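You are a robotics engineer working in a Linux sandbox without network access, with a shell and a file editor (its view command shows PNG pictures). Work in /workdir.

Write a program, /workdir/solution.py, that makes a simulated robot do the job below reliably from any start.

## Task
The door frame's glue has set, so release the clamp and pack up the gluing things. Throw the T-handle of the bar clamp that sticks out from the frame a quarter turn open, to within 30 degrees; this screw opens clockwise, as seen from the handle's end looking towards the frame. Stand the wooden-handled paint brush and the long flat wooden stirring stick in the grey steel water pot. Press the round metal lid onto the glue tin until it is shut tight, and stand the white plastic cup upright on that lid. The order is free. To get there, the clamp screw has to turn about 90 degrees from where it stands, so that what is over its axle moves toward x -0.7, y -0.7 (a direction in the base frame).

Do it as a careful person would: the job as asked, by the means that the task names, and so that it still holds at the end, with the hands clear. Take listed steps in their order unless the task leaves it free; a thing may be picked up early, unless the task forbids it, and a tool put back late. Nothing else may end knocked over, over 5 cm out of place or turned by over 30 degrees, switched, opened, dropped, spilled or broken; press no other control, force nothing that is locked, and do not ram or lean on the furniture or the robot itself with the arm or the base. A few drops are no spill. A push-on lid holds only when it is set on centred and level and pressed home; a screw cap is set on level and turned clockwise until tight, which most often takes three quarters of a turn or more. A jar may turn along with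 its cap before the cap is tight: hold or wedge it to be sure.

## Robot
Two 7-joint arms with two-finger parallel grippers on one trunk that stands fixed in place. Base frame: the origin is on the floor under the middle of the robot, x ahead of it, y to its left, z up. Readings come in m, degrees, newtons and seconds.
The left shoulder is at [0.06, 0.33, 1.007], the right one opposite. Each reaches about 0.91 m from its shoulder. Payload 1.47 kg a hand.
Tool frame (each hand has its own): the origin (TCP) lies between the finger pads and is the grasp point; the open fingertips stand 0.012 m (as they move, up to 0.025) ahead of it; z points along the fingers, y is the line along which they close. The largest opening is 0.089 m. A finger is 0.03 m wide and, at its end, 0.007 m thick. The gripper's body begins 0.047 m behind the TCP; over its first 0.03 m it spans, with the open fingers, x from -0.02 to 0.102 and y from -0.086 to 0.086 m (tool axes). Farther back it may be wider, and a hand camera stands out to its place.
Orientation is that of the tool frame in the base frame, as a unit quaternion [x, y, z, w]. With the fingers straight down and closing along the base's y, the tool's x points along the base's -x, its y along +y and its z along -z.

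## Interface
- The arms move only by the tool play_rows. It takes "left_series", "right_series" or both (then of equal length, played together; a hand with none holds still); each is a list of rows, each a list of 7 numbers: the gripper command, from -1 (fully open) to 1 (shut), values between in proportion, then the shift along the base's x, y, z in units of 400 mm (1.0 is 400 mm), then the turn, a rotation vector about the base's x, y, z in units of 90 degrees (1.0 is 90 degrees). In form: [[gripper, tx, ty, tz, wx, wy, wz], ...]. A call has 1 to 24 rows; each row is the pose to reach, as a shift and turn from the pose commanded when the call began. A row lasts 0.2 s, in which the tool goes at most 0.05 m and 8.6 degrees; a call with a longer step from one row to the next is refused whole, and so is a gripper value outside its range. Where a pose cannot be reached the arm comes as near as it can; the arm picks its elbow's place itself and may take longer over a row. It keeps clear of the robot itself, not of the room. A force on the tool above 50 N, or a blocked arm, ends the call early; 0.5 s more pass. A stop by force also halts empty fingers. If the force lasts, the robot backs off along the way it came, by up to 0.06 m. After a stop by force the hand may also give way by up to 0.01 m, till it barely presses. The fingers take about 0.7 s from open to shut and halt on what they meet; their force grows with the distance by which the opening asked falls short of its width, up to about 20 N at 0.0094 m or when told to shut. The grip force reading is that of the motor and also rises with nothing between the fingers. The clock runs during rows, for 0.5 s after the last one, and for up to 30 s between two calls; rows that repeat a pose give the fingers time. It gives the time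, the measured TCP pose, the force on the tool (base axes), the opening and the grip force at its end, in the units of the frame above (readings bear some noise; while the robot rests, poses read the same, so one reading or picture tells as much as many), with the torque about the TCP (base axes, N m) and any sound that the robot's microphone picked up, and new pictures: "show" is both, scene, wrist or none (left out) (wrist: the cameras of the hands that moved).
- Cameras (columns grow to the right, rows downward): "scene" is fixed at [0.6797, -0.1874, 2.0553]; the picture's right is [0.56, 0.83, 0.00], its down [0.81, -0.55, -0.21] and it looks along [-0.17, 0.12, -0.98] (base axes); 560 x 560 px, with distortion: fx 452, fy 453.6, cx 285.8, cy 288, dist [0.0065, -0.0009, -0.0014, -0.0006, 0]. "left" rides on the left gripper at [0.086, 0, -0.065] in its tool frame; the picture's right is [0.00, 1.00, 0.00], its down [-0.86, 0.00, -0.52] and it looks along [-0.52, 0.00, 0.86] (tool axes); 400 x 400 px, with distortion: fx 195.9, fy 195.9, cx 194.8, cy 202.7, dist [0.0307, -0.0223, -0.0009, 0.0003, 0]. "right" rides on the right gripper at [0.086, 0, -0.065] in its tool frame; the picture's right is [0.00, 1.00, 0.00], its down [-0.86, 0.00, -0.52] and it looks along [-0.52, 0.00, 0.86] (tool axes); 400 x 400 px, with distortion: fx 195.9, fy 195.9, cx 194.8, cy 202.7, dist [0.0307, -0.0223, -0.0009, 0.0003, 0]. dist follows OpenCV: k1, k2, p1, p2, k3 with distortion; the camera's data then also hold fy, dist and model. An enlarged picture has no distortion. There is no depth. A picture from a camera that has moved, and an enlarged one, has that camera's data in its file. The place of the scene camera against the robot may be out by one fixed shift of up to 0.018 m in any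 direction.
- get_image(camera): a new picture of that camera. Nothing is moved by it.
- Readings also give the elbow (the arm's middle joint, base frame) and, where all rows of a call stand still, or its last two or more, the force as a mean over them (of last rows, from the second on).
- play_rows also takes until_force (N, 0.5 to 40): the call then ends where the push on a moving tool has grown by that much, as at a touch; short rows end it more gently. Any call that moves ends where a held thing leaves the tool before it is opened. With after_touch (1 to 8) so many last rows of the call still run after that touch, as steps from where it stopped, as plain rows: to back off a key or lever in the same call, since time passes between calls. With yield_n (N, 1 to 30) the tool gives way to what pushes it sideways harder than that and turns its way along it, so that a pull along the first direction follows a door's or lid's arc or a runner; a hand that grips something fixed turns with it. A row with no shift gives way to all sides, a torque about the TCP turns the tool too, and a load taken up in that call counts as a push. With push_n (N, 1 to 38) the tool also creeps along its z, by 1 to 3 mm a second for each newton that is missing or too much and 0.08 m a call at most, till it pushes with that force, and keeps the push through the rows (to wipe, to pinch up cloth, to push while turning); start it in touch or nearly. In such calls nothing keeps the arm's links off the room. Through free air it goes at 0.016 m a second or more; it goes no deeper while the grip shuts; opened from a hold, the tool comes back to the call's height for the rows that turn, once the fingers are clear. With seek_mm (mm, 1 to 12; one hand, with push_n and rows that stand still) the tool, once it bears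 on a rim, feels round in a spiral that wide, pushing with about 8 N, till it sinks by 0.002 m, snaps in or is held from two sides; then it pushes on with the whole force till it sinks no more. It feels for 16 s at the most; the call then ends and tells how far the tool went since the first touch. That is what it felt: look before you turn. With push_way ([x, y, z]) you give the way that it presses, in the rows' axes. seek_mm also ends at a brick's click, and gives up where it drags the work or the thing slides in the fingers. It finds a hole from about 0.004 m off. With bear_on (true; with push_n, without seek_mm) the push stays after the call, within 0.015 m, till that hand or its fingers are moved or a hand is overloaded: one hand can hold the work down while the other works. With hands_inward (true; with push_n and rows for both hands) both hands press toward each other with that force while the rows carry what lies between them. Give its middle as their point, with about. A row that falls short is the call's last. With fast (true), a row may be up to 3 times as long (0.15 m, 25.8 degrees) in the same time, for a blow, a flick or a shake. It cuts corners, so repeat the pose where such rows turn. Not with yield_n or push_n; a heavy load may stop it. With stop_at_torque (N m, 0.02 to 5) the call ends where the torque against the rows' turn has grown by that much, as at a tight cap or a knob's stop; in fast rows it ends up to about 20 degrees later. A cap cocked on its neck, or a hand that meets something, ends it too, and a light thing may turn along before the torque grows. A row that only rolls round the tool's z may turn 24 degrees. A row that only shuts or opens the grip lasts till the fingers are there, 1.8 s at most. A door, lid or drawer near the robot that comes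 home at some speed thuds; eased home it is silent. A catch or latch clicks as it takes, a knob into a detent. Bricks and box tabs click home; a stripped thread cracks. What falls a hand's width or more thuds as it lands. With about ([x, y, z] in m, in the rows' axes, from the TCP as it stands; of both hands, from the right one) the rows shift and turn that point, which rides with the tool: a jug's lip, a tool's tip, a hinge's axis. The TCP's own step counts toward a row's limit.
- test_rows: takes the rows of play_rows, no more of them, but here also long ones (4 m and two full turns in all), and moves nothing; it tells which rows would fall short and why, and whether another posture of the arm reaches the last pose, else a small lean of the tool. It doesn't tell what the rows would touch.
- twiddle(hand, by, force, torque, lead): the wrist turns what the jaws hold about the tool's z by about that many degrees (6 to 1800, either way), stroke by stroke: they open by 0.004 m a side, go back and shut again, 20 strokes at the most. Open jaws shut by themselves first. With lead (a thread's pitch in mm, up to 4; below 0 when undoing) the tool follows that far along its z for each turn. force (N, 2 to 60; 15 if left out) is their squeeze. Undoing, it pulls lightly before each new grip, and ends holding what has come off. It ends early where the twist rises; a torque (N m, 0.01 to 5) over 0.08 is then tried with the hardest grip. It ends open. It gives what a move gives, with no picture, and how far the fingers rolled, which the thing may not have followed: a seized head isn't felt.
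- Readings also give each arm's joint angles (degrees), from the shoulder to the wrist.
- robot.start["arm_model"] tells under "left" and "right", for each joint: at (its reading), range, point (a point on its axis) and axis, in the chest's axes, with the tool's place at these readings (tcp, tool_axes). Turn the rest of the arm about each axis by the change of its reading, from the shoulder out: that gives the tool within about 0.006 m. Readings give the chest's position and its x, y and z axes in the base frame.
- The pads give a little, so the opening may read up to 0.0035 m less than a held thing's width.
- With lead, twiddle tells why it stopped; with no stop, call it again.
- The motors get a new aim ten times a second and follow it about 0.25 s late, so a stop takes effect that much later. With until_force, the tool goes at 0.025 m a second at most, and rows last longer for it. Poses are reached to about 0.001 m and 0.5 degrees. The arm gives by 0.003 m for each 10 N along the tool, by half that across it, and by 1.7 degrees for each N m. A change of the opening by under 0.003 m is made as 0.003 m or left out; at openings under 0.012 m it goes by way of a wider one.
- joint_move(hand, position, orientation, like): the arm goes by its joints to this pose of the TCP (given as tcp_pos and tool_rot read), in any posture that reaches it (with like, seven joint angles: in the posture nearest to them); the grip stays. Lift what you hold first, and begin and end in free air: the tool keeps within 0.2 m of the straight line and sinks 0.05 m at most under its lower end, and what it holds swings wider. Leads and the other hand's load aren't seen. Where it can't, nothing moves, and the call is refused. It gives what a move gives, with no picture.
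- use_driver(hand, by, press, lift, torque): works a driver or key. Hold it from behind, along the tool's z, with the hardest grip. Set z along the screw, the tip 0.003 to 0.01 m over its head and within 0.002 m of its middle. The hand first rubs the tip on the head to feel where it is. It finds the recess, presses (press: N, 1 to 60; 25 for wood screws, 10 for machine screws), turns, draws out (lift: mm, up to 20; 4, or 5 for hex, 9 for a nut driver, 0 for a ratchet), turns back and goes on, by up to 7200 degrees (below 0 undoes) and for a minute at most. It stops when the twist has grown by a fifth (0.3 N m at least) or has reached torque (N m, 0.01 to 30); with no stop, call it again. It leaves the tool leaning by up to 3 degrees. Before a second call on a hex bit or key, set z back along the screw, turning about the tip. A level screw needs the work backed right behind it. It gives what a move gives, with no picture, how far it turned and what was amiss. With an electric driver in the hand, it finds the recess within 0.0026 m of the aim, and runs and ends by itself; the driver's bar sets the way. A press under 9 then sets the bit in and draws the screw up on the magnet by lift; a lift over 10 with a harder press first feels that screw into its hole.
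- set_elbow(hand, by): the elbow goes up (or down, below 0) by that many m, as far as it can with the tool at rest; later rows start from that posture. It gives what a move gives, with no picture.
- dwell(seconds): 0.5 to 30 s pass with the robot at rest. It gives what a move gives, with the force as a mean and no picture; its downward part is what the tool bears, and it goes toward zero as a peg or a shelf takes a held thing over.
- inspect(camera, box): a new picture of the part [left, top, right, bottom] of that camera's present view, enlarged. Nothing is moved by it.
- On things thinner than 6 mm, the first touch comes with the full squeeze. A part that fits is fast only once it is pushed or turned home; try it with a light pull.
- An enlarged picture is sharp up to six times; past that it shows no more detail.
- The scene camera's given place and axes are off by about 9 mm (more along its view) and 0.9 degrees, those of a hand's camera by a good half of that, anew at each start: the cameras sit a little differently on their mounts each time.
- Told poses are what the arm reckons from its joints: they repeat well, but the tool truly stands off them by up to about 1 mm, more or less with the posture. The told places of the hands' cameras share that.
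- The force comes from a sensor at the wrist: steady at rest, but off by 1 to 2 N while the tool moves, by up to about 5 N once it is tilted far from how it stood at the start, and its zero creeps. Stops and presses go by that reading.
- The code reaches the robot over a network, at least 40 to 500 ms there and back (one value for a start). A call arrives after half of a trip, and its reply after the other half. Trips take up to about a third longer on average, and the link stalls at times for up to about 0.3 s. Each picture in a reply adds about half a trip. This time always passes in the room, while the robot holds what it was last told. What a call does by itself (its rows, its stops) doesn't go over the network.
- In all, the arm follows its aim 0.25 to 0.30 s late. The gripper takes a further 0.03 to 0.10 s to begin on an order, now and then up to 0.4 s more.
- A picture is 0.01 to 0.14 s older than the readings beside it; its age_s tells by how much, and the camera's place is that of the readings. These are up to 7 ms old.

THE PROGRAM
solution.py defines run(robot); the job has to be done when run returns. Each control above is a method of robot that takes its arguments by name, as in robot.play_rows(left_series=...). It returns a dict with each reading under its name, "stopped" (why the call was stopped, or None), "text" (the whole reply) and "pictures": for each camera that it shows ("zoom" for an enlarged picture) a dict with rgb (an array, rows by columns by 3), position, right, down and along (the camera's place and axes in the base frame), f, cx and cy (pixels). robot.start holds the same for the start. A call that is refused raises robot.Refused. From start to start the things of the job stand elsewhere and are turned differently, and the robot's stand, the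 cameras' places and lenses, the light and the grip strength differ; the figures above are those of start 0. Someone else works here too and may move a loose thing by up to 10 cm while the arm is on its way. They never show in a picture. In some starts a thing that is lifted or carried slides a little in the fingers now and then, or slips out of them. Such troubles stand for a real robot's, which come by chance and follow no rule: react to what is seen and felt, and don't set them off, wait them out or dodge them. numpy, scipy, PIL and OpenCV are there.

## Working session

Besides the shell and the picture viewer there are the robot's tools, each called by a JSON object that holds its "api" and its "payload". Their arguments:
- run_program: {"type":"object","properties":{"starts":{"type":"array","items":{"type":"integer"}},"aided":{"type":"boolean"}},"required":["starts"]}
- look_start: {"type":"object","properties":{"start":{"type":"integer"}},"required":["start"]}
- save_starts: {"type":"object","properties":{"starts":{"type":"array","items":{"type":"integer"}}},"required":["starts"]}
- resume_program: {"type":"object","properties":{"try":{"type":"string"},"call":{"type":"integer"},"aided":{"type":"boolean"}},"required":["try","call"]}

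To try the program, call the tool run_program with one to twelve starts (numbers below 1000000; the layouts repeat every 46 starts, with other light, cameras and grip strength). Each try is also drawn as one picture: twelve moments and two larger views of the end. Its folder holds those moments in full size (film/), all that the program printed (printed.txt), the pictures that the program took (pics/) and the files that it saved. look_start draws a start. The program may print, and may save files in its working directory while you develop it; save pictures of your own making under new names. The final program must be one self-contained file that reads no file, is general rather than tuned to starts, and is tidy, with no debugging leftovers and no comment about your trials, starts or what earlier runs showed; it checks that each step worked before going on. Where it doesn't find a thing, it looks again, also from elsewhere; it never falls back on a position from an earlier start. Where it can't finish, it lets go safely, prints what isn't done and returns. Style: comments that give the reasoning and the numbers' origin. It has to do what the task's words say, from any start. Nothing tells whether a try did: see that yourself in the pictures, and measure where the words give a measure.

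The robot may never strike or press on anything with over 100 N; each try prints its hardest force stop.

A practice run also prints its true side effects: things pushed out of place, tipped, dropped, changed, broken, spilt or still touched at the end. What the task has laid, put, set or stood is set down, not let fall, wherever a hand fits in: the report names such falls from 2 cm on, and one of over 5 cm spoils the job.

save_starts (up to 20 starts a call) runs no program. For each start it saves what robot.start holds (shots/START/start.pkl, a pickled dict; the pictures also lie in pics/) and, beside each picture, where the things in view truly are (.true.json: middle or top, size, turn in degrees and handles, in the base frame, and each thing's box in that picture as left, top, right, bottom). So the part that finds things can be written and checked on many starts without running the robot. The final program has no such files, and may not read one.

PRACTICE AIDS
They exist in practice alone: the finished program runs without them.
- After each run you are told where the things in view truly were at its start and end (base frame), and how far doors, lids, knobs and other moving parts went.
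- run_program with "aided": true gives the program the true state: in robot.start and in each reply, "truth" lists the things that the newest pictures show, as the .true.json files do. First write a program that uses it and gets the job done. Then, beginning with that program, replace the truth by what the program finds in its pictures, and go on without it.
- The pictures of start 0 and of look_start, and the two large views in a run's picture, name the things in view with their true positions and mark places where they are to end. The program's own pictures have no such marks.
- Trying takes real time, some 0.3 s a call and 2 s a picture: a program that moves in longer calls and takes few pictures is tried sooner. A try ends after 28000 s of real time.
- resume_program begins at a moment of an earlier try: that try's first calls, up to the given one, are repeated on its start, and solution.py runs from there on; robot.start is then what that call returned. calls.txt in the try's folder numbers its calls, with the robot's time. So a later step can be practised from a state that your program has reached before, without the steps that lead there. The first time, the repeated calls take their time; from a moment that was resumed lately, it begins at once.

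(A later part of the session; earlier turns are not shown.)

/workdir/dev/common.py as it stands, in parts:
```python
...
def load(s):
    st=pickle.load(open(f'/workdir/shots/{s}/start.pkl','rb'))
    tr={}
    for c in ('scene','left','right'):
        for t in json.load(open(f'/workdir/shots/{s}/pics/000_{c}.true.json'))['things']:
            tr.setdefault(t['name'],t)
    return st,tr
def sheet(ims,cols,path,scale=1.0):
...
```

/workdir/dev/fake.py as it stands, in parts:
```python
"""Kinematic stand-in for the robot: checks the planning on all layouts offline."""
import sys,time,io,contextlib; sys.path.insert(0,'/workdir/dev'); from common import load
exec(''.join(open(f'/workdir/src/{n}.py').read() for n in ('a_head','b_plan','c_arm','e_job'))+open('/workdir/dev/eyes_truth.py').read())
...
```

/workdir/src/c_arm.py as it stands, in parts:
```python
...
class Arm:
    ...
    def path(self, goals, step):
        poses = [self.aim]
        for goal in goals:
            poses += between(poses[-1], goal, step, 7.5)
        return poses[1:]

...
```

{"api": "run_program", "payload": {"starts": [2,5,7,13,15,16,22,34], "aided": true}}

```text
start 2: the program ran to its end; ended at 281 s after 225 calls; force stops 0; side effects: none; picture: runs/017_start2/film.png
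truly, at the start (base frame, m): clamp screw middle [0.627, -0.172, 0.824], turned to -0.0 degrees (shut -5400.0, open 1980.0); paint brush middle [0.171, -0.775, 0.808], turned -26.0 degrees; brush water pot middle [0.12, -0.543, 0.847], turned -24.0 degrees; glue tin middle [0.284, -0.523, 0.869], turned -36.0 degrees; stirring stick middle [0.37, -0.8, 0.804], turned 90.0 degrees; glue cup middle [0.499, -0.873, 0.838], turned 10.0 degrees; tin lid middle [0.46, -0.58, 0.847], turned 0.0 degrees
truly, at the end (base frame, m): clamp screw middle [0.627, -0.173, 0.824], turned to 87.9 degrees (shut -5400.0, open 1980.0); paint brush middle [0.115, -0.523, 0.908], turned -76.0 degrees; brush water pot middle [0.12, -0.543, 0.847], turned -24.0 degrees; glue tin middle [0.284, -0.523, 0.869], turned -37.0 degrees; stirring stick middle [0.341, -0.782, 0.804], turned 85.0 degrees; glue cup middle [0.284, -0.523, 0.98], turned 41.0 degrees; tin lid middle [0.284, -0.523, 0.938], turned -20.0 degrees; tape measure middle [0.02, -0.58, 0.833], turned 40.0 degrees; cotton rag middle [-0.198, -0.638, 0.801], its own corners [[-0.297, -0.773, 0.801], [-0.063, -0.729, 0.801], [-0.103, -0.511, 0.801], [-0.336, -0.555, 0.801]], 100% lying open; red pencil middle [-0.033, -0.787, 0.803], turned 70.0 degrees
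truly, parts that move: clamp screw turns from -5400 (shut) to 1980 (open) degrees: -0 at the start, -0 to 87.9 on the way, 87.9 at the end; clamp jaw slides from -60 (shut) to 22 (open) mm: -0 at the start, -0 to 1 on the way, 1 at the end
 False
press [-2.7  2.3  9.5] [ 0.7 -0.2 -0.4] False
press [-2.5  2.  12.9] [ 0.6 -0.2 -0.5] False
press [-2.1  1.7 17.7] [ 0.6 -0.1 -0.6] False
press [-1.9  1.1 20.4] [ 0.4 -0.2 -0.6] False
press [-1.6  0.7 23.7] [ 0.1 -0.1 -0.7] False
  #92 play_rows ['heard: snap']
press [-2.9  2.  27.3] [-0.7 -0.2 -1.7] True
before/after -9.999999999998899e-05 -0.0012999999999999678
done lid
done cup
brush grasp (1, -0.06, 30) 0.71
  held brush expected [ 0.1638 -0.7466  0.9184] true [0.164, -0.747, 0.918] tilt 1 yaw -27.0 z [0.909, 0.927] w 0.0288
brush side 280 0.57
  held brush expected [ 0.131  -0.6029  1.0563] true [0.131, -0.602, 1.057] tilt 90 yaw -178.0 z [0.946, 1.167] w 0.0288
high -0.002185411558406569
  #137(136) play_rows MOVED paint brush [ 0.118 -0.531  0.915] -> [ 0.115 -0.523  0.908] rel [0.045 0.    0.05 ] -> [0.045 0.002 0.061] tilt 69 yaw -76.0 w 0.0454
done brush
stick grasp (-1, -0.07, 30) 1.36
  #153 play_rows ['stopped in row 5 (right hand): the held thing left the tool; the commanded pose is now the measured one']
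  #153(152) play_rows MOVED stirring stick [ 0.37  -0.8    0.845] -> [ 0.339 -0.781  0.804] rel [0.051 0.    0.059] -> [0.002 0.016 0.155] tilt 180 yaw 85.0 w 0.0
stick: right arm: stopped in row 5 (right hand): the held thing left the tool; the commanded pose is now the measured one
stick grasp (-1, -0.035, 30) 2.52
  held stick expected [ 0.3235 -0.7552  0.9135] true [0.324, -0.756, 0.914] tilt 180 yaw 85.0 z [0.909, 0.919] w 0.0191
  #177 joint_move REFUSED it found no way there; nothing moved
  #178 joint_move REFUSED it found no way there; nothing moved
  #179 joint_move REFUSED it found no way there; nothing moved
  #180 joint_move REFUSED it found no way there; nothing moved
  #181 joint_move REFUSED it found no way there; nothing moved
  #182 joint_move REFUSED it found no way there; nothing moved
stick: right arm: it found no way there; nothing moved
stick grasp (-1, -0.035, 30) 2.5
  held stick expected [ 0.3243 -0.7563  0.9126] true [0.325, -0.756, 0.913] tilt 179 yaw 85.0 z [0.909, 0.917] w 0.0194
  #209 joint_move REFUSED it found no way there; nothing moved
  #210 joint_move REFUSED it found no way there; nothing moved
  #211 joint_move REFUSED it found no way there; nothing moved
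  #212 joint_move REFUSED it found no way there; nothing moved
  #213 joint_move REFUSED it found no way there; nothing moved
  #214 joint_move REFUSED it found no way there; nothing moved
stick: right arm: it found no way there; nothing moved

start 5: the program ran to its end; ended at 338 s after 257 calls; force stops 0; side effects: none; picture: runs/017_start5/film.png
truly, at the start (base frame, m): clamp screw middle [0.495, 0.251, 0.824], turned to -0.0 degrees (shut -5400.0, open 1980.0); paint brush middle [0.573, -0.431, 0.808], turned 135.0 degrees; brush water pot middle [0.649, -0.379, 0.847], turned -21.0 degrees; glue tin middle [0.534, -0.219, 0.869], turned 128.0 degrees; stirring stick middle [0.781, -0.605, 0.804], turned 77.0 degrees; glue cup middle [0.911, -0.359, 0.838], turned -114.0 degrees; tin lid middle [0.665, -0.156, 0.847], turned 45.0 degrees; tape measure middle [0.354, -0.467, 0.833], turned 85.0 degrees; clamp jaw middle [0.678, 0.066, 0.784], slid to -0.0 (shut -0.06, open 0.022)
truly, at the end (base frame, m): clamp screw middle [0.496, 0.25, 0.824], turned to 89.7 degrees (shut -5400.0, open 1980.0); paint brush middle [0.661, -0.36, 0.908], turned -124.0 degrees; brush water pot middle [0.649, -0.378, 0.847], turned -22.0 degrees; glue tin middle [0.534, -0.219, 0.869], turned 128.0 degrees; stirring stick middle [0.663, -0.362, 0.948], turned -126.0 degrees; glue cup middle [0.535, -0.218, 0.98], turned -114.0 degrees; tin lid middle [0.534, -0.219, 0.938], turned 46.0 degrees
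truly, parts that move: clamp screw turns from -5400 (shut) to 1980 (open) degrees: -0 at the start, -0 to 89.7 on the way, 89.7 at the end; clamp jaw slides from -60 (shut) to 22 (open) mm: -0 at the start, -0 to 1 on the way, 1 at the end
 hand): the held thing left the tool; the commanded pose is now the measured one']
brush: right arm: stopped in row 6 (right hand): the held thing left the tool; the commanded pose is now the measured one
  #154 play_rows ['right hand out of reach, approached as far as the arm can: row 3 (row 3: the arm is stretched; short by 0.015 m and 0.0 degrees)']
  #155 play_rows ['right hand out of reach, approached as far as the arm can: row 1 (row 1: the arm is stretched; short by 0.015 m and 0.0 degrees)']
brush grasp (1, -0.06, 30) 2.48
  held brush expected [ 0.544  -0.4257  0.9175] true [0.544, -0.426, 0.917] tilt 0 yaw 135.0 z [0.908, 0.926] w 0.0289
brush side 240 0.63
  held brush expected [ 0.6189 -0.4313  1.0559] true [0.622, -0.429, 1.057] tilt 92 yaw 44.0 z [0.946, 1.167] w 0.0285
high -0.002710320984908088
done brush
stick grasp (-1, -0.07, 15) 0.72
  #199 play_rows ['stopped in row 5 (right hand): the held thing left the tool; the commanded pose is now the measured one']
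  #199(198) play_rows MOVED stirring stick [ 0.655 -0.68   0.845] -> [ 0.647 -0.658  0.804] rel [ 0.063 -0.001  0.042] -> [ 0.026 -0.019  0.144] tilt 0 yaw 82.0 w 0.0
stick: right arm: stopped in row 5 (right hand): the held thing left the tool; the commanded pose is now the measured one
stick grasp (-1, -0.07, 15) 2.16
  held stick expected [ 0.6217 -0.6426  0.914 ] true [0.622, -0.643, 0.914] tilt 1 yaw 82.0 z [0.909, 0.919] w 0.0192
  #221 joint_move ['stopped (right hand): the held thing left the tool; the commanded pose is now the measured one']
  #221(220) joint_move MOVED stirring stick [ 0.622 -0.643  0.914] -> [ 0.642 -0.571  0.804] rel [ 0.064 -0.001  0.041] -> [-0.057  0.081  0.286] tilt 0 yaw 82.0 w 0.0
stick: right arm: stopped (right hand): the held thing left the tool; the commanded pose is now the measured one
stick grasp (1, -0.07, 15) 1.67
  held stick expected [ 0.6143 -0.5597  0.915 ] true [0.615, -0.56, 0.914] tilt 0 yaw 82.0 z [0.909, 0.919] w 0.0204
stick side 240 0.81
  held stick expected [ 0.6096 -0.4473  1.0955] true [0.611, -0.446, 1.096] tilt 90 yaw 100.0 z [0.945, 1.247] w 0.0204
high -0.0026664576682287056
  #253(252) play_rows MOVED paint brush [ 0.658 -0.363  0.914] -> [ 0.661 -0.36   0.908] rel [ 0.094 -0.     0.076] -> [ 0.098 -0.001  0.082] tilt 69 yaw -124.0 w 0.0451
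  #253(252) play_rows MOVED stirring stick [ 0.648 -0.38   0.956] -> [ 0.663 -0.362  0.948] rel [ 0.062 -0.     0.042] -> [ 0.061 -0.004  0.067] tilt 70 yaw -126.0 w 0.0451
done stick

start 7: the program ran to its end; ended at 330 s after 252 calls; force stops 0; side effects: none; picture: runs/017_start7/film.png
truly, at the start (base frame, m): clamp screw middle [0.495, 0.322, 0.824], turned to -0.0 degrees (shut -5400.0, open 1980.0); paint brush middle [0.638, -0.466, 0.808], turned 126.0 degrees; brush water pot middle [0.501, -0.49, 0.847], turned -42.0 degrees; glue tin middle [0.502, -0.266, 0.869], turned -49.0 degrees; stirring stick middle [0.922, -0.458, 0.804], turned 56.0 degrees; glue cup middle [0.897, -0.286, 0.838], turned -82.0 degrees; tin lid middle [0.665, -0.085, 0.847], turned 45.0 degrees; tape measure middle [0.354, -0.396, 0.833], turned 85.0 degrees
truly, at the end (base frame, m): clamp screw middle [0.496, 0.321, 0.824], turned to 90.0 degrees (shut -5400.0, open 1980.0); paint brush middle [0.639, -0.465, 0.808], turned 126.0 degrees; brush water pot middle [0.501, -0.49, 0.847], turned -42.0 degrees; glue tin middle [0.502, -0.266, 0.869], turned -49.0 degrees; stirring stick middle [0.867, -0.389, 0.81], turned 46.0 degrees; glue cup middle [0.502, -0.266, 0.98], turned -81.0 degrees; tin lid middle [0.502, -0.266, 0.938], turned 50.0 degrees
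truly, parts that move: clamp screw turns from -5400 (shut) to 1980 (open) degrees: -0 at the start, -0 to 90 on the way, 90 at the end; clamp jaw slides from -60 (shut) to 22 (open) mm: -0 at the start, -0 to 1 on the way, 1 at the end
 bar -0.0
  bar 90.0
done handle
  look lid [ 0.6198 -0.0178  0.85  ] -> [ 0.618 -0.016  0.85 ] 0.0 tilt 0
  #88(87) play_rows MOVED tin lid [ 0.476 -0.24   0.941] -> [ 0.502 -0.266  0.94 ] rel [-0.01  -0.001  0.029] -> [-0.005  0.001  0.029] tilt 0 yaw 50.0 w 0.0195
  look lid [ 0.5062 -0.2702  0.945 ] -> [ 0.502 -0.266  0.943] 0.0 tilt 0
press [-0.8 -0.2  3.4] [ 0.1 -0.5 -0.2] False
press [-2.9 -0.5  8.5] [ 0.3 -0.4 -0.4] False
press [-2.8 -0.1 11.2] [ 0.2 -0.4 -0.5] False
press [-1.7 -0.9 15.1] [-0.1 -0.5 -0.5] False
  #103 play_rows ['heard: snap']
press [-3.3 -1.4 17.5] [-0.5 -0.4 -1.6] True
before/after 1.1102230246251565e-16 -0.0013999999999999568
done lid
done cup
drag stick 9.0 [(np.float64(1.7411992304921697), array([-0.0866,  0.05  ,  0.    ])), (np.float64(2.975996141545486), array([-0.1,  0. ,  0. ])), (8.953439656672957, array([-0.05,  0.  ,  0.  ])), (8.972232335179495, array([-0.0433,  0.025 ,  0.    ]))]
  #130(129) play_rows MOVED stirring stick [ 0.922 -0.458  0.804] -> [ 0.904 -0.411  0.804] rel [-0.024 -0.001  0.139] -> [-0.043 -0.046  0.044] tilt 0 yaw 57.0 w 0.0195
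  #130(130) play_rows MOVED packing block [ 0.998 -0.648  0.82 ] -> [ 0.94  -0.898  0.82 ] rel [0.035 0.191 0.098] -> [-0.005  0.441  0.055] tilt 0 yaw 51.0 w 0.0195
  #131(130) get_image MOVED packing block [ 0.94  -0.898  0.82 ] -> [ 0.998 -0.648  0.82 ] rel [-0.005  0.441  0.055] -> [0.035 0.191 0.098] tilt 0 yaw 72.0 w 0.0195
  #131(131) get_image MOVED packing block [ 0.998 -0.648  0.82 ] -> [ 0.94  -0.898  0.82 ] rel [0.035 0.191 0.098] -> [-0.005  0.441  0.055] tilt 0 yaw 51.0 w 0.0195
  look stick [ 0.922 -0.458  0.808] -> [ 0.904 -0.411  0.808] 57.0 tilt 0
  #132(131) play_rows MOVED packing block [ 0.94  -0.898  0.82 ] -> [ 0.998 -0.648  0.82 ] rel [-0.005  0.441  0.055] -> [0.04  0.189 0.183] tilt 0 yaw 72.0 w 0.0195
  #141(140) play_rows MOVED stirring stick [ 0.904 -0.411  0.804] -> [ 0.867 -0.388  0.809] rel [-0.01   0.     0.036] -> [0.021 0.042 0.056] tilt 61 yaw 46.0 w 0.0195
  look stick [ 0.8174 -0.361   0.808 ] -> [ 0.867 -0.388  0.826] 46.0 tilt 61
brush grasp (1, -0.035, 15) 1.81
brush: the fingers missed the brush
brush grasp (1, -0.035, 15) 1.88
brush: the fingers missed the brush
brush grasp (1, -0.035, 15) 1.88
brush: the fingers missed the brush
stick grasp (1, -0.07, 45) 1.35
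stick: the fingers missed the stick
stick grasp (1, -0.07, 45) 1.35
stick: the fingers missed the stick
stick grasp (1, -0.07, 45) 1.35
stick: the fingers missed the stick

start 13: the program ran to its end; ended at 320 s after 225 calls; force stops 0; side effects: none; picture: runs/017_start13/film.png
truly, at the start (base frame, m): clamp screw middle [0.627, -0.172, 0.824], turned to -0.0 degrees (shut -5400.0, open 1980.0); paint brush middle [0.045, -0.806, 0.808], turned 92.0 degrees; brush water pot middle [0.149, -0.512, 0.847], turned -107.0 degrees; glue tin middle [0.202, -0.65, 0.869], turned -10.0 degrees; stirring stick middle [0.335, -0.917, 0.804], turned -133.0 degrees; glue cup middle [0.48, -0.721, 0.838], turned -24.0 degrees; tin lid middle [0.46, -0.58, 0.847], turned 0.0 degrees
truly, at the end (base frame, m): clamp screw middle [0.627, -0.173, 0.824], turned to 87.7 degrees (shut -5400.0, open 1980.0); paint brush middle [0.129, -0.52, 0.908], turned 22.0 degrees; brush water pot middle [0.148, -0.512, 0.847], turned -107.0 degrees; glue tin middle [0.202, -0.65, 0.869], turned -10.0 degrees; stirring stick middle [0.126, -0.512, 0.947], turned 13.0 degrees; glue cup middle [0.203, -0.65, 0.98], turned -24.0 degrees; tin lid middle [0.202, -0.65, 0.938], turned -40.0 degrees; tape measure middle [0.02, -0.58, 0.833], turned 40.0 degrees; cotton rag middle [-0.198, -0.638, 0.801], its own corners [[-0.297, -0.773, 0.801], [-0.063, -0.729, 0.801], [-0.103, -0.511, 0.801], [-0.336, -0.555, 0.801]], 100% lying open; red pencil middle [-0.033, -0.787, 0.803], turned 70.0 degrees
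truly, parts that move: clamp screw turns from -5400 (shut) to 1980 (open) degrees: -0 at the start, -0 to 87.7 on the way, 87.7 at the end; clamp jaw slides from -60 (shut) to 22 (open) mm: -0 at the start, -0 to 1 on the way, 1 at the end
 [-0.2  2.5 12.1] [-0.2  0.  -1.3] False
press [-2.2  3.  16.9] [ 0.1  0.3 -1.4] False
press [-1.2  2.  19.6] [ 0.1  0.4 -1.4] False
press [-0.6  3.9 24.5] [-0.2  0.2 -1.2] False
press [ 0.2  0.7 25.1] [ 0.4  0.6 -2.1] False
press [-0.9  2.7 31.8] [ 0.1  0.5 -1.4] False
press [-1.2  2.3 34.7] [ 0.4  0.6 -1.5] False
press [-0.5  3.4 37.9] [ 0.2  0.5 -1.6] False
press [-0.9  3.2 42.7] [ 0.4  0.6 -1.6] False
press [-0.8  2.3 45.5] [ 0.4  0.7 -1.6] False
  #118 play_rows ['stopped in row 9 (right hand): the held thing left the tool; the commanded pose is now the measured one']
lid: right arm: stopped in row 9 (right hand): the held thing left the tool; the commanded pose is now the measured one
press [-0.4  1.5  3.9] [ 0.4  0.1 -1. ] False
press [-1.6  3.8  9.5] [ 0.4  0.2 -1.1] False
press [-1.7  3.  12.4] [ 0.5  0.3 -1.2] False
press [-0.6  3.2 16.8] [ 0.2  0.2 -1.3] False
press [-0.6  2.4 19.6] [ 0.2  0.3 -1.3] False
press [-0.6  1.7 22.5] [ 0.4  0.4 -1.3] False
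press [-0.5  2.9 27.2] [ 0.3  0.  -1.4] False
press [-1.9  2.8 30.8] [ 0.6  0.2 -1.4] False
press [-0.9  2.3 34.9] [ 0.5  0.2 -1.4] False
press [-0.8  1.2 37.6] [ 0.6  0.2 -1.4] False
press [-1.7  3.4 42.9] [ 0.7  0.3 -1.4] False
press [-0.4  2.  45.5] [ 0.7  0.4 -1.4] False
  #143 play_rows ['stopped in row 9 (right hand): the held thing left the tool; the commanded pose is now the measured one']
lid: right arm: stopped in row 9 (right hand): the held thing left the tool; the commanded pose is now the measured one
done cup
brush grasp (1, -0.035, 0) 3.35
  held brush expected [ 0.0473 -0.7752  0.9191] true [0.047, -0.775, 0.919] tilt 1 yaw 90.0 z [0.91, 0.929] w 0.0273
brush side 20 1.46
  held brush expected [ 0.2053 -0.4914  1.0555] true [0.202, -0.491, 1.052] tilt 93 yaw -169.0 z [0.942, 1.163] w 0.0254
high 0.0015178311046615267
done brush
stick grasp (1, -0.07, 30) 0.58
  held stick expected [ 0.3226 -0.8894  0.9123] true [0.323, -0.89, 0.912] tilt 0 yaw -133.0 z [0.907, 0.917] w 0.0203
stick side 20 0.51
  held stick expected [ 0.2234 -0.4847  1.096 ] true [0.224, -0.485, 1.096] tilt 90 yaw -8.0 z [0.945, 1.247] w 0.0203
high -0.0009828107961118437
  #219(218) play_rows MOVED paint brush [ 0.132 -0.518  0.913] -> [ 0.129 -0.52   0.908] rel [ 0.073 -0.001  0.102] -> [ 0.075 -0.     0.107] tilt 69 yaw 22.0 w 0.0452
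  #219(218) play_rows MOVED stirring stick [ 0.152 -0.511  0.956] -> [ 0.126 -0.512  0.947] rel [ 0.051 -0.     0.059] -> [ 0.043 -0.009  0.085] tilt 71 yaw 13.0 w 0.0452
done stick

start 15: the program ran to its end; ended at 224 s after 169 calls; force stops 0; side effects: none; picture: runs/017_start15/film.png
truly, at the start (base frame, m): clamp screw middle [0.353, 0.039, 0.824], turned to -0.0 degrees (shut -5400.0, open 1980.0); paint brush middle [0.486, -0.673, 0.808], turned 70.0 degrees; brush water pot middle [0.264, -0.588, 0.847], turned 8.0 degrees; glue tin middle [0.403, -0.475, 0.869], turned 50.0 degrees; stirring stick middle [0.742, -0.712, 0.804], turned -91.0 degrees; glue cup middle [0.639, -0.471, 0.838], turned -175.0 degrees; tin lid middle [0.523, -0.368, 0.847], turned 45.0 degrees; clamp jaw middle [0.537, -0.146, 0.784], slid to -0.0 (shut -0.06, open 0.022); tape measure middle [0.212, -0.679, 0.833], turned 85.0 degrees
truly, at the end (base frame, m): clamp screw middle [0.354, 0.038, 0.824], turned to 87.6 degrees (shut -5400.0, open 1980.0); paint brush middle [0.247, -0.588, 0.914], turned -2.0 degrees; brush water pot middle [0.263, -0.589, 0.847], turned 9.0 degrees; glue tin middle [0.403, -0.475, 0.869], turned 50.0 degrees; stirring stick middle [0.273, -0.544, 0.937], turned -94.0 degrees; glue cup middle [0.404, -0.474, 0.98], turned -175.0 degrees; tin lid middle [0.403, -0.475, 0.938], turned 1.0 degrees; tape measure middle [0.212, -0.679, 0.833], turned 85.0 degrees
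truly, parts that move: clamp screw turns from -5400 (shut) to 1980 (open) degrees: -0 at the start, -0 to 87.6 on the way, 87.6 at the end; clamp jaw slides from -60 (shut) to 22 (open) mm: -0 at the start, -0 to 1 on the way, 1 at the end
  bar -0.0
  bar 87.6
done handle
  look lid [ 0.3996 -0.4346  0.945 ] -> [ 0.399 -0.436  0.945] 0.0 tilt 0
  #75(74) play_rows MOVED tin lid [ 0.399 -0.436  0.942] -> [ 0.403 -0.475  0.94 ] rel [-0.009 -0.004  0.028] -> [-0.004 -0.001  0.029] tilt 0 yaw 1.0 w 0.0205
  look lid [ 0.4036 -0.4811  0.945 ] -> [ 0.403 -0.475  0.943] 0.0 tilt 0
press [0.7 0.  3.2] [0.5 0.1 0.4] False
press [-2.   0.9  8.6] [ 1.1 -0.1  0.2] False
press [-2.3  1.1 12. ] [ 1.1 -0.1  0.1] False
press [-2.   1.  16.6] [ 1.  -0.1  0. ] False
press [-1.5  1.  19. ] [ 0.5 -0.1 -0.5] False
  #91 play_rows ['heard: snap']
press [-1.4  0.7 20.8] [ 0.4 -0.3 -2.2] True
before/after 0.000500000000000056 -0.0007999999999999119
done lid
done cup
brush grasp (1, -0.06, 45) 1.14
  held brush expected [ 0.4615 -0.6551  0.9167] true [0.462, -0.655, 0.916] tilt 0 yaw 71.0 z [0.907, 0.926] w 0.0291
  #128(127) joint_move MOVED paint brush [ 0.462 -0.655  0.916] -> [ 0.53  -0.63   1.104] rel [0.034 0.    0.064] -> [ 0.031 -0.     0.066] tilt 16 yaw 66.0 w 0.0291
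brush side 0 0.42
  held brush expected [ 0.3239 -0.5877  1.0558] true [0.318, -0.588, 1.056] tilt 95 yaw 179.0 z [0.946, 1.166] w 0.0291
  #134(133) play_rows MOVED paint brush [ 0.318 -0.588  1.056] -> [ 0.259 -0.588  1.032] rel [0.03  0.    0.067] -> [ 0.026 -0.     0.062] tilt 94 yaw -176.0 w 0.0276
high -0.007673212642257954
done brush
stick grasp (1, -0.07, 45) 2.08
  held stick expected [ 0.7155 -0.6976  0.9126] true [0.715, -0.697, 0.912] tilt 1 yaw -91.0 z [0.907, 0.918] w 0.0205
  #156(155) joint_move MOVED stirring stick [ 0.529 -0.72   1.003] -> [ 0.339 -0.588  1.097] rel [0.039 0.    0.073] -> [0.035 0.    0.076] tilt 92 yaw 173.0 w 0.0205
stick side 0 0.81
  held stick expected [ 0.3431 -0.5879  1.0957] true [0.339, -0.587, 1.098] tilt 92 yaw 175.0 z [0.947, 1.249] w 0.0205
high -0.002712401286367072
  #164(163) play_rows MOVED stirring stick [ 0.277 -0.588  0.955] -> [ 0.276 -0.58   0.955] rel [ 0.035 -0.     0.075] -> [ 0.034 -0.008  0.076] tilt 91 yaw -106.0 w 0.0453
  #165(164) play_rows MOVED stirring stick [ 0.276 -0.58   0.955] -> [ 0.273 -0.544  0.937] rel [ 0.034 -0.008  0.076] -> [ 0.028 -0.044  0.196] tilt 112 yaw -94.0 w 0.0453
done stick

start 16: the program ran to its end; ended at 314 s after 243 calls; force stops 0; side effects: none; picture: runs/017_start16/film.png
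truly, at the start (base frame, m): clamp screw middle [0.53, 0.286, 0.824], turned to -0.0 degrees (shut -5400.0, open 1980.0); paint brush middle [0.676, -0.581, 0.808], turned -88.0 degrees; brush water pot middle [0.463, -0.484, 0.847], turned 126.0 degrees; glue tin middle [0.631, -0.326, 0.869], turned -108.0 degrees; stirring stick middle [0.792, -0.34, 0.804], turned 135.0 degrees; glue cup middle [0.887, -0.339, 0.838], turned 126.0 degrees; tin lid middle [0.7, -0.12, 0.847], turned 45.0 degrees; tape measure middle [0.389, -0.431, 0.833], turned 85.0 degrees; clamp jaw middle [0.714, 0.101, 0.784], slid to -0.0 (shut -0.06, open 0.022)
truly, at the end (base frame, m): clamp screw middle [0.531, 0.286, 0.824], turned to 89.3 degrees (shut -5400.0, open 1980.0); paint brush middle [0.676, -0.581, 0.808], turned -88.0 degrees; brush water pot middle [0.463, -0.484, 0.847], turned 126.0 degrees; glue tin middle [0.631, -0.326, 0.869], turned -108.0 degrees; stirring stick middle [0.503, -0.503, 0.94], turned -25.0 degrees; glue cup middle [0.63, -0.327, 0.98], turned 126.0 degrees; tin lid middle [0.631, -0.326, 0.938], turned 45.0 degrees
truly, parts that move: clamp screw turns from -5400 (shut) to 1980 (open) degrees: -0 at the start, -0 to 89.3 on the way, 89.3 at the end; clamp jaw slides from -60 (shut) to 22 (open) mm: -0 at the start, -0 to 1 on the way, 1 at the end
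d [ 0.6351 -0.3302  0.945 ] -> [ 0.629 -0.327  0.946] 0.0 tilt 1
press [-0.5  0.2  2.8] [ 0.2 -0.2  1. ] False
press [-2.1  0.1  6.9] [ 0.4 -0.1  0.7] False
press [-0.8  0.3  9.2] [ 0.4 -0.2  0.7] False
press [-1.8  0.5 11.6] [ 0.6 -0.5  0.4] False
press [-1.6 -0.3 15.4] [ 0.6 -0.6  0.2] False
  #106 play_rows ['heard: snap']
press [-0.6 -0.4 14.1] [ 0.7 -0.5 -2.9] True
before/after 0.0012000000000000899 -0.0016999999999999238
done lid
done cup
drag stick 5.811911065898332 [(np.float64(3.057832843801646), array([0.1, 0. , 0. ])), (np.float64(3.5517203118252105), array([0.0433, 0.025 , 0.    ])), (np.float64(3.6253262528301753), array([0.0866, 0.05  , 0.    ])), (np.float64(4.558490583221802), array([-0.05  ,  0.0866,  0.    ])), (np.float64(4.56143624828697), array([0.05, 0.  , 0.  ]))]
  #140(139) play_rows MOVED stirring stick [ 0.792 -0.34   0.804] -> [ 0.841 -0.313  0.804] rel [-0.01  -0.     0.035] -> [-0.006  0.004  0.039] tilt 0 yaw 112.0 w 0.0196
  look stick [ 0.8353 -0.315   0.808 ] -> [ 0.841 -0.313  0.808] 112.0 tilt 0
drag stick 9.0 [(np.float64(1.2678953891229006), array([-0.05,  0.  ,  0.  ])), (np.float64(2.02307975230295), array([-0.0433, -0.025 ,  0.    ])), (np.float64(2.733911957493153), array([-0.025 , -0.0433,  0.    ])), (np.float64(3.189815949903715), array([-0.  , -0.05,  0.  ])), (np.float64(4.38386849717696), array([-0. , -0.1,  0. ]))]
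  #153(152) play_rows MOVED stirring stick [ 0.841 -0.313  0.804] -> [ 0.797 -0.324  0.804] rel [-0.01  -0.     0.035] -> [0.001 0.    0.042] tilt 0 yaw 121.0 w 0.0196
  look stick [ 0.791 -0.313  0.808] -> [ 0.797 -0.325  0.808] 121.0 tilt 0
brush grasp (1, -0.035, 15) 1.6
brush: the fingers missed the brush
brush grasp (1, -0.035, 15) 1.72
brush: the fingers missed the brush
brush grasp (1, -0.035, 15) 1.74
brush: the fingers missed the brush
stick grasp (-1, -0.105, 30) 3.13
  held stick expected [ 0.7671 -0.3253  0.9139] true [0.766, -0.325, 0.914] tilt 0 yaw 121.0 z [0.91, 0.918] w 0.0187
stick side 80 0.47
  held stick expected [ 0.4736 -0.4247  1.0962] true [0.474, -0.427, 1.098] tilt 90 yaw 149.0 z [0.947, 1.249] w 0.0187
high -0.0033474155053119237
  #238(237) play_rows MOVED stirring stick [ 0.461 -0.49   0.955] -> [ 0.469 -0.492  0.954] rel [ 0.079 -0.     0.076] -> [0.079 0.008 0.078] tilt 87 yaw -49.0 w 0.0444
  #239(238) play_rows MOVED stirring stick [ 0.469 -0.492  0.954] -> [ 0.503 -0.503  0.94 ] rel [0.079 0.008 0.078] -> [0.087 0.042 0.199] tilt 85 yaw -25.0 w 0.0444
done stick

start 22: the program ran to its end; ended at 382 s after 231 calls; force stops 0; side effects: none; picture: runs/017_start22/film.png
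truly, at the start (base frame, m): clamp screw middle [0.53, 0.286, 0.824], turned to -0.0 degrees (shut -5400.0, open 1980.0); paint brush middle [0.763, -0.449, 0.808], turned 145.0 degrees; brush water pot middle [0.535, -0.501, 0.847], turned 44.0 degrees; glue tin middle [0.501, -0.296, 0.869], turned 166.0 degrees; stirring stick middle [0.764, -0.298, 0.804], turned -41.0 degrees; glue cup middle [0.897, -0.304, 0.838], turned -117.0 degrees; tin lid middle [0.7, -0.12, 0.847], turned 45.0 degrees; tape measure middle [0.389, -0.431, 0.833], turned 85.0 degrees
truly, at the end (base frame, m): clamp screw middle [0.531, 0.286, 0.824], turned to 88.0 degrees (shut -5400.0, open 1980.0); paint brush middle [0.543, -0.482, 0.908], turned -112.0 degrees; brush water pot middle [0.535, -0.501, 0.847], turned 43.0 degrees; glue tin middle [0.501, -0.296, 0.869], turned 166.0 degrees; stirring stick middle [0.546, -0.484, 0.948], turned -120.0 degrees; glue cup middle [0.503, -0.295, 0.98], turned -117.0 degrees; tin lid middle [0.501, -0.296, 0.938], turned 39.0 degrees
truly, parts that move: clamp screw turns from -5400 (shut) to 1980 (open) degrees: -0 at the start, -0 to 88 on the way, 88 at the end; clamp jaw slides from -60 (shut) to 22 (open) mm: -0 at the start, -0 to 1 on the way, 1 at the end
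  bar -0.0
  bar 88.0
done handle
  look lid [ 0.6542 -0.0532  0.85  ] -> [ 0.653 -0.052  0.85 ] 0.0 tilt 0
  #88(87) play_rows MOVED tin lid [ 0.477 -0.272  0.941] -> [ 0.502 -0.296  0.94 ] rel [-0.01   0.     0.029] -> [-0.005  0.     0.028] tilt 0 yaw 39.0 w 0.02
  look lid [ 0.5052 -0.3     0.945 ] -> [ 0.502 -0.296  0.943] 0.0 tilt 0
press [-0.7  0.3  4.5] [ 0.7 -0.2 -0.3] False
press [-2.   0.3  7.6] [ 0.7 -0.2 -0.4] False
press [-2.  -0.7 10.6] [ 0.7  0.  -0.5] False
press [-2.4 -0.3 15.1] [ 0.8 -0.1 -0.9] False
press [-3.7 -0.4 18.3] [ 0.9 -0.1 -1. ] False
  #104 play_rows ['heard: snap']
press [-2.3 -1.  20.8] [ 0.  -0.1 -1.8] True
before/after -9.999999999998899e-05 -0.0013999999999999568
done lid
done cup
drag brush 9.0 [(np.float64(3.4261738057582294), array([-0.1,  0. ,  0. ])), (np.float64(3.6475362691183872), array([-0.05,  0.  ,  0.  ])), (np.float64(3.7801479992258704), array([-0.0433,  0.025 ,  0.    ])), (np.float64(3.789742904917123), array([-0.05  ,  0.0866,  0.    ])), (np.float64(3.9913556578766447), array([-0.0866, -0.05  ,  0.    ]))]
brush grasp (1, -0.035, 0) 3.78
  held brush expected [ 0.682  -0.443   0.9192] true [0.682, -0.443, 0.919] tilt 0 yaw 144.0 z [0.91, 0.927] w 0.0275
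brush side 240 1.59
  held brush expected [ 0.5056 -0.552   1.0559] true [0.505, -0.551, 1.057] tilt 90 yaw 15.0 z [0.946, 1.167] w 0.0275
high -0.002674492784410565
  #163(162) play_rows MOVED paint brush [ 0.54  -0.489  0.915] -> [ 0.542 -0.482  0.908] rel [0.035 0.001 0.017] -> [0.041 0.003 0.025] tilt 69 yaw -111.0 w 0.0445
done brush
stick grasp (1, -0.07, 15) 1.08
  held stick expected [ 0.7324 -0.2989  0.9135] true [0.733, -0.299, 0.914] tilt 0 yaw -41.0 z [0.91, 0.918] w 0.0205
stick side 240 0.53
  held stick expected [ 0.4956 -0.5694  1.0962] true [0.496, -0.569, 1.096] tilt 90 yaw -12.0 z [0.945, 1.247] w 0.0205
high 0.021583464163796418
stick: the stick does not go down into the pot
stick grasp (1, -0.07, 15) 1.54
  held stick expected [ 0.7346 -0.2986  0.9146] true [0.734, -0.298, 0.914] tilt 0 yaw -41.0 z [0.91, 0.919] w 0.0205
stick side 240 0.48
  held stick expected [ 0.4953 -0.57    1.0968] true [0.496, -0.569, 1.097] tilt 90 yaw -112.0 z [0.946, 1.248] w 0.0205
high 0.019106109373685065
  #228(227) play_rows MOVED stirring stick [ 0.533 -0.503  0.977] -> [ 0.546 -0.484  0.948] rel [0.063 0.001 0.042] -> [ 0.081 -0.001  0.074] tilt 71 yaw -120.0 w 0.0452
done stick

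start 34: the program ran to its end; ended at 271 s after 182 calls; force stops 0; side effects: none; picture: runs/017_start34/film.png
truly, at the start (base frame, m): clamp screw middle [0.577, -0.172, 0.824], turned to -0.0 degrees (shut -5400.0, open 1980.0); paint brush middle [0.15, -0.71, 0.808], turned 90.0 degrees; brush water pot middle [0.067, -0.778, 0.847], turned 80.0 degrees; glue tin middle [0.279, -0.587, 0.869], turned 5.0 degrees; stirring stick middle [0.278, -0.929, 0.804], turned 34.0 degrees; glue cup middle [0.437, -0.722, 0.838], turned 38.0 degrees; tin lid middle [0.41, -0.58, 0.847], turned 0.0 degrees
truly, at the end (base frame, m): clamp screw middle [0.577, -0.173, 0.824], turned to 87.4 degrees (shut -5400.0, open 1980.0); paint brush middle [0.046, -0.779, 0.908], turned 3.0 degrees; brush water pot middle [0.067, -0.778, 0.847], turned 80.0 degrees; glue tin middle [0.279, -0.587, 0.869], turned 5.0 degrees; stirring stick middle [0.048, -0.789, 0.948], turned -166.0 degrees; glue cup middle [0.278, -0.588, 0.98], turned 44.0 degrees; tin lid middle [0.279, -0.587, 0.938], turned -23.0 degrees; tape measure middle [-0.03, -0.58, 0.833], turned 40.0 degrees; red pencil middle [-0.083, -0.787, 0.803], turned 70.0 degrees; cotton rag middle [-0.248, -0.638, 0.801], its own corners [[-0.347, -0.773, 0.801], [-0.113, -0.729, 0.801], [-0.153, -0.511, 0.801], [-0.386, -0.555, 0.801]], 100% lying open
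truly, parts that move: clamp screw turns from -5400 (shut) to 1980 (open) degrees: -0 at the start, -0 to 87.4 on the way, 87.4 at the end; clamp jaw slides from -60 (shut) to 22 (open) mm: -0 at the start, -0 to 1 on the way, 1 at the end
  bar -0.0
  bar 87.4
done handle
  look lid [ 0.4251 -0.4936  0.85  ] -> [ 0.426 -0.495  0.85 ] 0.0 tilt 0
  #77(76) play_rows MOVED tin lid [ 0.293 -0.55   0.941] -> [ 0.279 -0.588  0.94 ] rel [-0.01  -0.002  0.029] -> [-0.005  0.     0.029] tilt 0 yaw -23.0 w 0.0212
  look lid [ 0.2768 -0.5928  0.945 ] -> [ 0.279 -0.588  0.943] 0.0 tilt 0
press [-0.8  1.5  5.6] [ 0.2  0.  -0.1] False
press [-2.1  2.9  9.4] [ 0.4  0.  -0.3] False
press [-1.9  1.1 12.2] [ 0.5  0.2 -0.5] False
press [-1.8  1.5 16.8] [ 0.5  0.2 -0.6] False
press [-1.5  1.8 19.7] [ 0.2  0.2 -0.7] False
press [-1.4  2.7 22.1] [ 0.3  0.  -1. ] False
  #94 play_rows ['heard: snap']
press [-3.   1.9 25.4] [-0.1  0.5 -1.6] True
before/after 0.00010000000000010001 -0.0012999999999999678
done lid
done cup
drag brush 9.0 [(np.float64(2.8951472775761493), array([0. , 0.1, 0. ])), (np.float64(3.5932201837143904), array([ 0.05  , -0.0866,  0.    ])), (np.float64(3.628017367835973), array([0.025 , 0.0433, 0.    ])), (np.float64(4.4180914276124685), array([0.  , 0.05, 0.  ])), (np.float64(4.755572127383594), array([ 0.025 , -0.0433,  0.    ]))]
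  look brush [ 0.2    -0.7966  0.817 ] -> [ 0.2   -0.793  0.817] 90.0 tilt 0
brush grasp (1, -0.06, 30) 2.77
  held brush expected [ 0.1913 -0.7645  0.9185] true [0.191, -0.764, 0.918] tilt 0 yaw 91.0 z [0.909, 0.927] w 0.0288
brush side 0 0.4
  held brush expected [ 0.1273 -0.7779  1.0556] true [0.126, -0.777, 1.056] tilt 90 yaw 150.0 z [0.945, 1.166] w 0.0288
high -0.0020999999999999908
done brush
stick grasp (-1, -0.07, 30) 0.48
  held stick expected [ 0.2686 -0.9009  0.9137] true [0.269, -0.901, 0.914] tilt 0 yaw 34.0 z [0.91, 0.918] w 0.0187
stick side 0 0.45
  held stick expected [ 0.1463 -0.7778  1.0963] true [0.146, -0.778, 1.096] tilt 90 yaw -80.0 z [0.945, 1.247] w 0.0187
high -0.0013047818868021643
  #176(175) play_rows MOVED paint brush [ 0.066 -0.777  0.914] -> [ 0.047 -0.778  0.909] rel [ 0.076 -0.001  0.097] -> [ 0.076 -0.001  0.105] tilt 72 yaw 1.0 w 0.0191
  #177(176) play_rows MOVED stirring stick [ 0.071 -0.778  0.957] -> [ 0.048 -0.788  0.948] rel [ 0.051 -0.001  0.058] -> [0.045 0.009 0.082] tilt 72 yaw -166.0 w 0.0454
done stick
```

```bash
cd /workdir; for s in 2 5 7 13 15 16 22 34; do echo "== $s $(stat -c %y runs/017_start$s/solution.py | cut -c12-19) $(stat -c %y runs/017_start$s/printed.txt | cut -c12-19)"; done; for s in 5 13; do echo == $s; grep -v "^press" runs/017_start$s/printed.txt | head -22 | cut -c1-230; done; grep press runs/017_start13/printed.txt | head -16
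```

```text
== 2 07:32:50 07:42:29
== 5 07:32:46 07:44:43
== 7 07:32:51 07:43:24
== 13 07:32:47 07:44:20
== 15 07:32:21 07:40:37
== 16 07:32:21 07:42:50
== 22 07:32:18 07:45:36
== 34 07:32:24 07:42:05
== 5
  bar -0.0
  bar 89.7
done handle
  look lid [ 0.6197 -0.0887  0.85  ] -> [ 0.618 -0.088  0.85 ] 0.0 tilt 0
  #87(86) play_rows MOVED tin lid [ 0.509 -0.194  0.941] -> [ 0.534 -0.219  0.94 ] rel [-0.01  -0.002  0.028] -> [-0.004  0.001  0.028] tilt 0 yaw 46.0 w 0.02
  look lid [ 0.5381 -0.2231  0.945 ] -> [ 0.534 -0.219  0.943] 0.0 tilt 0
  #104 play_rows ['heard: snap']
before/after -0.00029999999999996696 -0.0012999999999999678
done lid
done cup
drag stick 9.0 [(np.float64(0.7118570639926016), array([-0.1299, -0.075 ,  0.    ])), (np.float64(1.027114833883407), array([-0.0866, -0.05  ,  0.    ])), (np.float64(1.338600373423407), array([-0.1,  0. ,  0. ])), (np.float64(1.7
  look stick [ 0.6511 -0.68    0.808 ] -> [ 0.654 -0.68   0.808] 82.0 tilt 0
brush grasp (1, -0.06, 30) 2.4
  #152 play_rows ['stopped in row 6 (right hand): the held thing left the tool; the commanded pose is now the measured one']
brush: right arm: stopped in row 6 (right hand): the held thing left the tool; the commanded pose is now the measured one
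  #154 play_rows ['right hand out of reach, approached as far as the arm can: row 3 (row 3: the arm is stretched; short by 0.015 m and 0.0 degrees)']
  #155 play_rows ['right hand out of reach, approached as far as the arm can: row 1 (row 1: the arm is stretched; short by 0.015 m and 0.0 degrees)']
brush grasp (1, -0.06, 30) 2.48
  held brush expected [ 0.544  -0.4257  0.9175] true [0.544, -0.426, 0.917] tilt 0 yaw 135.0 z [0.908, 0.926] w 0.0289
brush side 240 0.63
  held brush expected [ 0.6189 -0.4313  1.0559] true [0.622, -0.429, 1.057] tilt 92 yaw 44.0 z [0.946, 1.167] w 0.0285
high -0.002710320984908088
== 13
  bar -0.0
  bar 87.7
done handle
  look lid [ 0.4751 -0.4936  0.85  ] -> [ 0.477 -0.494  0.85 ] 0.0 tilt 0
  #75(74) play_rows MOVED tin lid [ 0.229 -0.619  0.941] -> [ 0.202 -0.65   0.94 ] rel [-0.01  -0.004  0.03 ] -> [-0.003 -0.002  0.029] tilt 0 yaw -40.0 w 0.0203
  look lid [ 0.198  -0.6549  0.945 ] -> [ 0.202 -0.65   0.943] 0.0 tilt 0
  #92 play_rows ['heard: snap']
  #93 play_rows ['stopped in row 6 (right hand): the held thing left the tool; the commanded pose is now the measured one']
lid: right arm: stopped in row 6 (right hand): the held thing left the tool; the commanded pose is now the measured one
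  #118 play_rows ['stopped in row 9 (right hand): the held thing left the tool; the commanded pose is now the measured one']
lid: right arm: stopped in row 9 (right hand): the held thing left the tool; the commanded pose is now the measured one
  #143 play_rows ['stopped in row 9 (right hand): the held thing left the tool; the commanded pose is now the measured one']
lid: right arm: stopped in row 9 (right hand): the held thing left the tool; the commanded pose is now the measured one
done cup
brush grasp (1, -0.035, 0) 3.35
  held brush expected [ 0.0473 -0.7752  0.9191] true [0.047, -0.775, 0.919] tilt 1 yaw 90.0 z [0.91, 0.929] w 0.0273
brush side 20 1.46
  held brush expected [ 0.2053 -0.4914  1.0555] true [0.202, -0.491, 1.052] tilt 93 yaw -169.0 z [0.942, 1.163] w 0.0254
high 0.0015178311046615267
done brush
stick grasp (1, -0.07, 30) 0.58
  held stick expected [ 0.3226 -0.8894  0.9123] true [0.323, -0.89, 0.912] tilt 0 yaw -133.0 z [0.907, 0.917] w 0.0203
press [-0.4  0.4  3.7] [0.2 0.  0.4] False
press [0.2 1.8 8.7] [ 0.1 -0.9 -0.1] False
press [-1.3  2.1 12.1] [ 0.4 -0.9 -0.2] False
press [-0.8  2.  16.8] [ 0.4 -0.9 -0.3] False
press [-1.4  3.  19.1] [-0.1 -0.5 -0.8] False
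press [-2.6  2.6 22.3] [-0.3 -0.4 -1.2] False
press [-2.9  3.8 26.7] [-0.7  0.1 -2.6] True
press [-1.   2.   5.5] [-0.1  0.  -1.1] False
press [-1.2  1.2  8.6] [ 0.   0.1 -1.2] False
press [-0.2  2.5 12.1] [-0.2  0.  -1.3] False
press [-2.2  3.  16.9] [ 0.1  0.3 -1.4] False
press [-1.2  2.  19.6] [ 0.1  0.4 -1.4] False
press [-0.6  3.9 24.5] [-0.2  0.2 -1.2] False
press [ 0.2  0.7 25.1] [ 0.4  0.6 -2.1] False
press [-0.9  2.7 31.8] [ 0.1  0.5 -1.4] False
press [-1.2  2.3 34.7] [ 0.4  0.6 -1.5] False
```

```bash
cd /workdir
ls runs/017_start7/*.pkl | xargs -n1 basename | tr '\n' ' '; cat > dev/show.py <<'EOF'
import sys,glob; sys.path.insert(0,'/workdir/dev')
from common import *
fs=[f for a in sys.argv[3:] for f in sorted(glob.glob('/workdir/runs/'+a))]
ims=[]
for f in fs:
    im=pickle.load(open(f,'rb'))['pic']['rgb'] if f.endswith('pkl') else cv2.imread(f)[:,:,::-1]
    n=int(sys.argv[2]); im=cv2.resize(im,(n,n),interpolation=cv2.INTER_AREA).copy(); cv2.putText(im,f.split('_start')[1][:-4],(3,12),0,0.4,(255,255,0)); ims.append(im)
sheet(ims,int(sys.argv[1]),'/workdir/viz/a.png')
EOF
python3 dev/show.py 6 300 '017_start7/L00[2-9]*' '017_start7/L01*' '017_start7/L02[0-5]*'
```

```text
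L001_scene_survey.pkl L002_right_cal.pkl L003_right_cal.pkl L004_right_cal.pkl L005_right_handle.pkl L006_right_handle.pkl L007_right_bar.pkl L008_right_bar.pkl L009_right_lid.pkl L010_right_lid.pkl L011_right_lid.pkl L012_right_lid.pkl L013_right_lid.pkl L014_right_lid.pkl L015_right_lid.pkl L016_right_lid.pkl L017_right_lid.pkl L018_right_lid.pkl L019_right_lid.pkl L020_right_cup.pkl L021_right_cup.pkl L022_right_cup.pkl L023_right_stick.pkl L024_right_stick.pkl L025_right_stick.pkl L026_right_stick.pkl L027_right_stick.pkl L028_right_brush.pkl L029_right_brush.pkl L030_scene_survey.pkl L031_right_brush.pkl L032_right_brush.pkl L033_scene_survey.pkl L034_right_brush.pkl L035_right_brush.pkl L036_scene_survey.pkl L037_right_stick.pkl L038_right_stick.pkl L039_scene_survey.pkl L040_right_stick.pkl L041_right_stick.pkl L042_scene_survey.pkl L043_right_stick.pkl L044_right_stick.pkl L045_scene_survey.pkl L046_scene_survey.pkl Z_brush.pkl Z_cup.pkl Z_handle.pkl Z_lid.pkl Z_pot.pkl Z_stick.pkl Z_tin.pkl 
```

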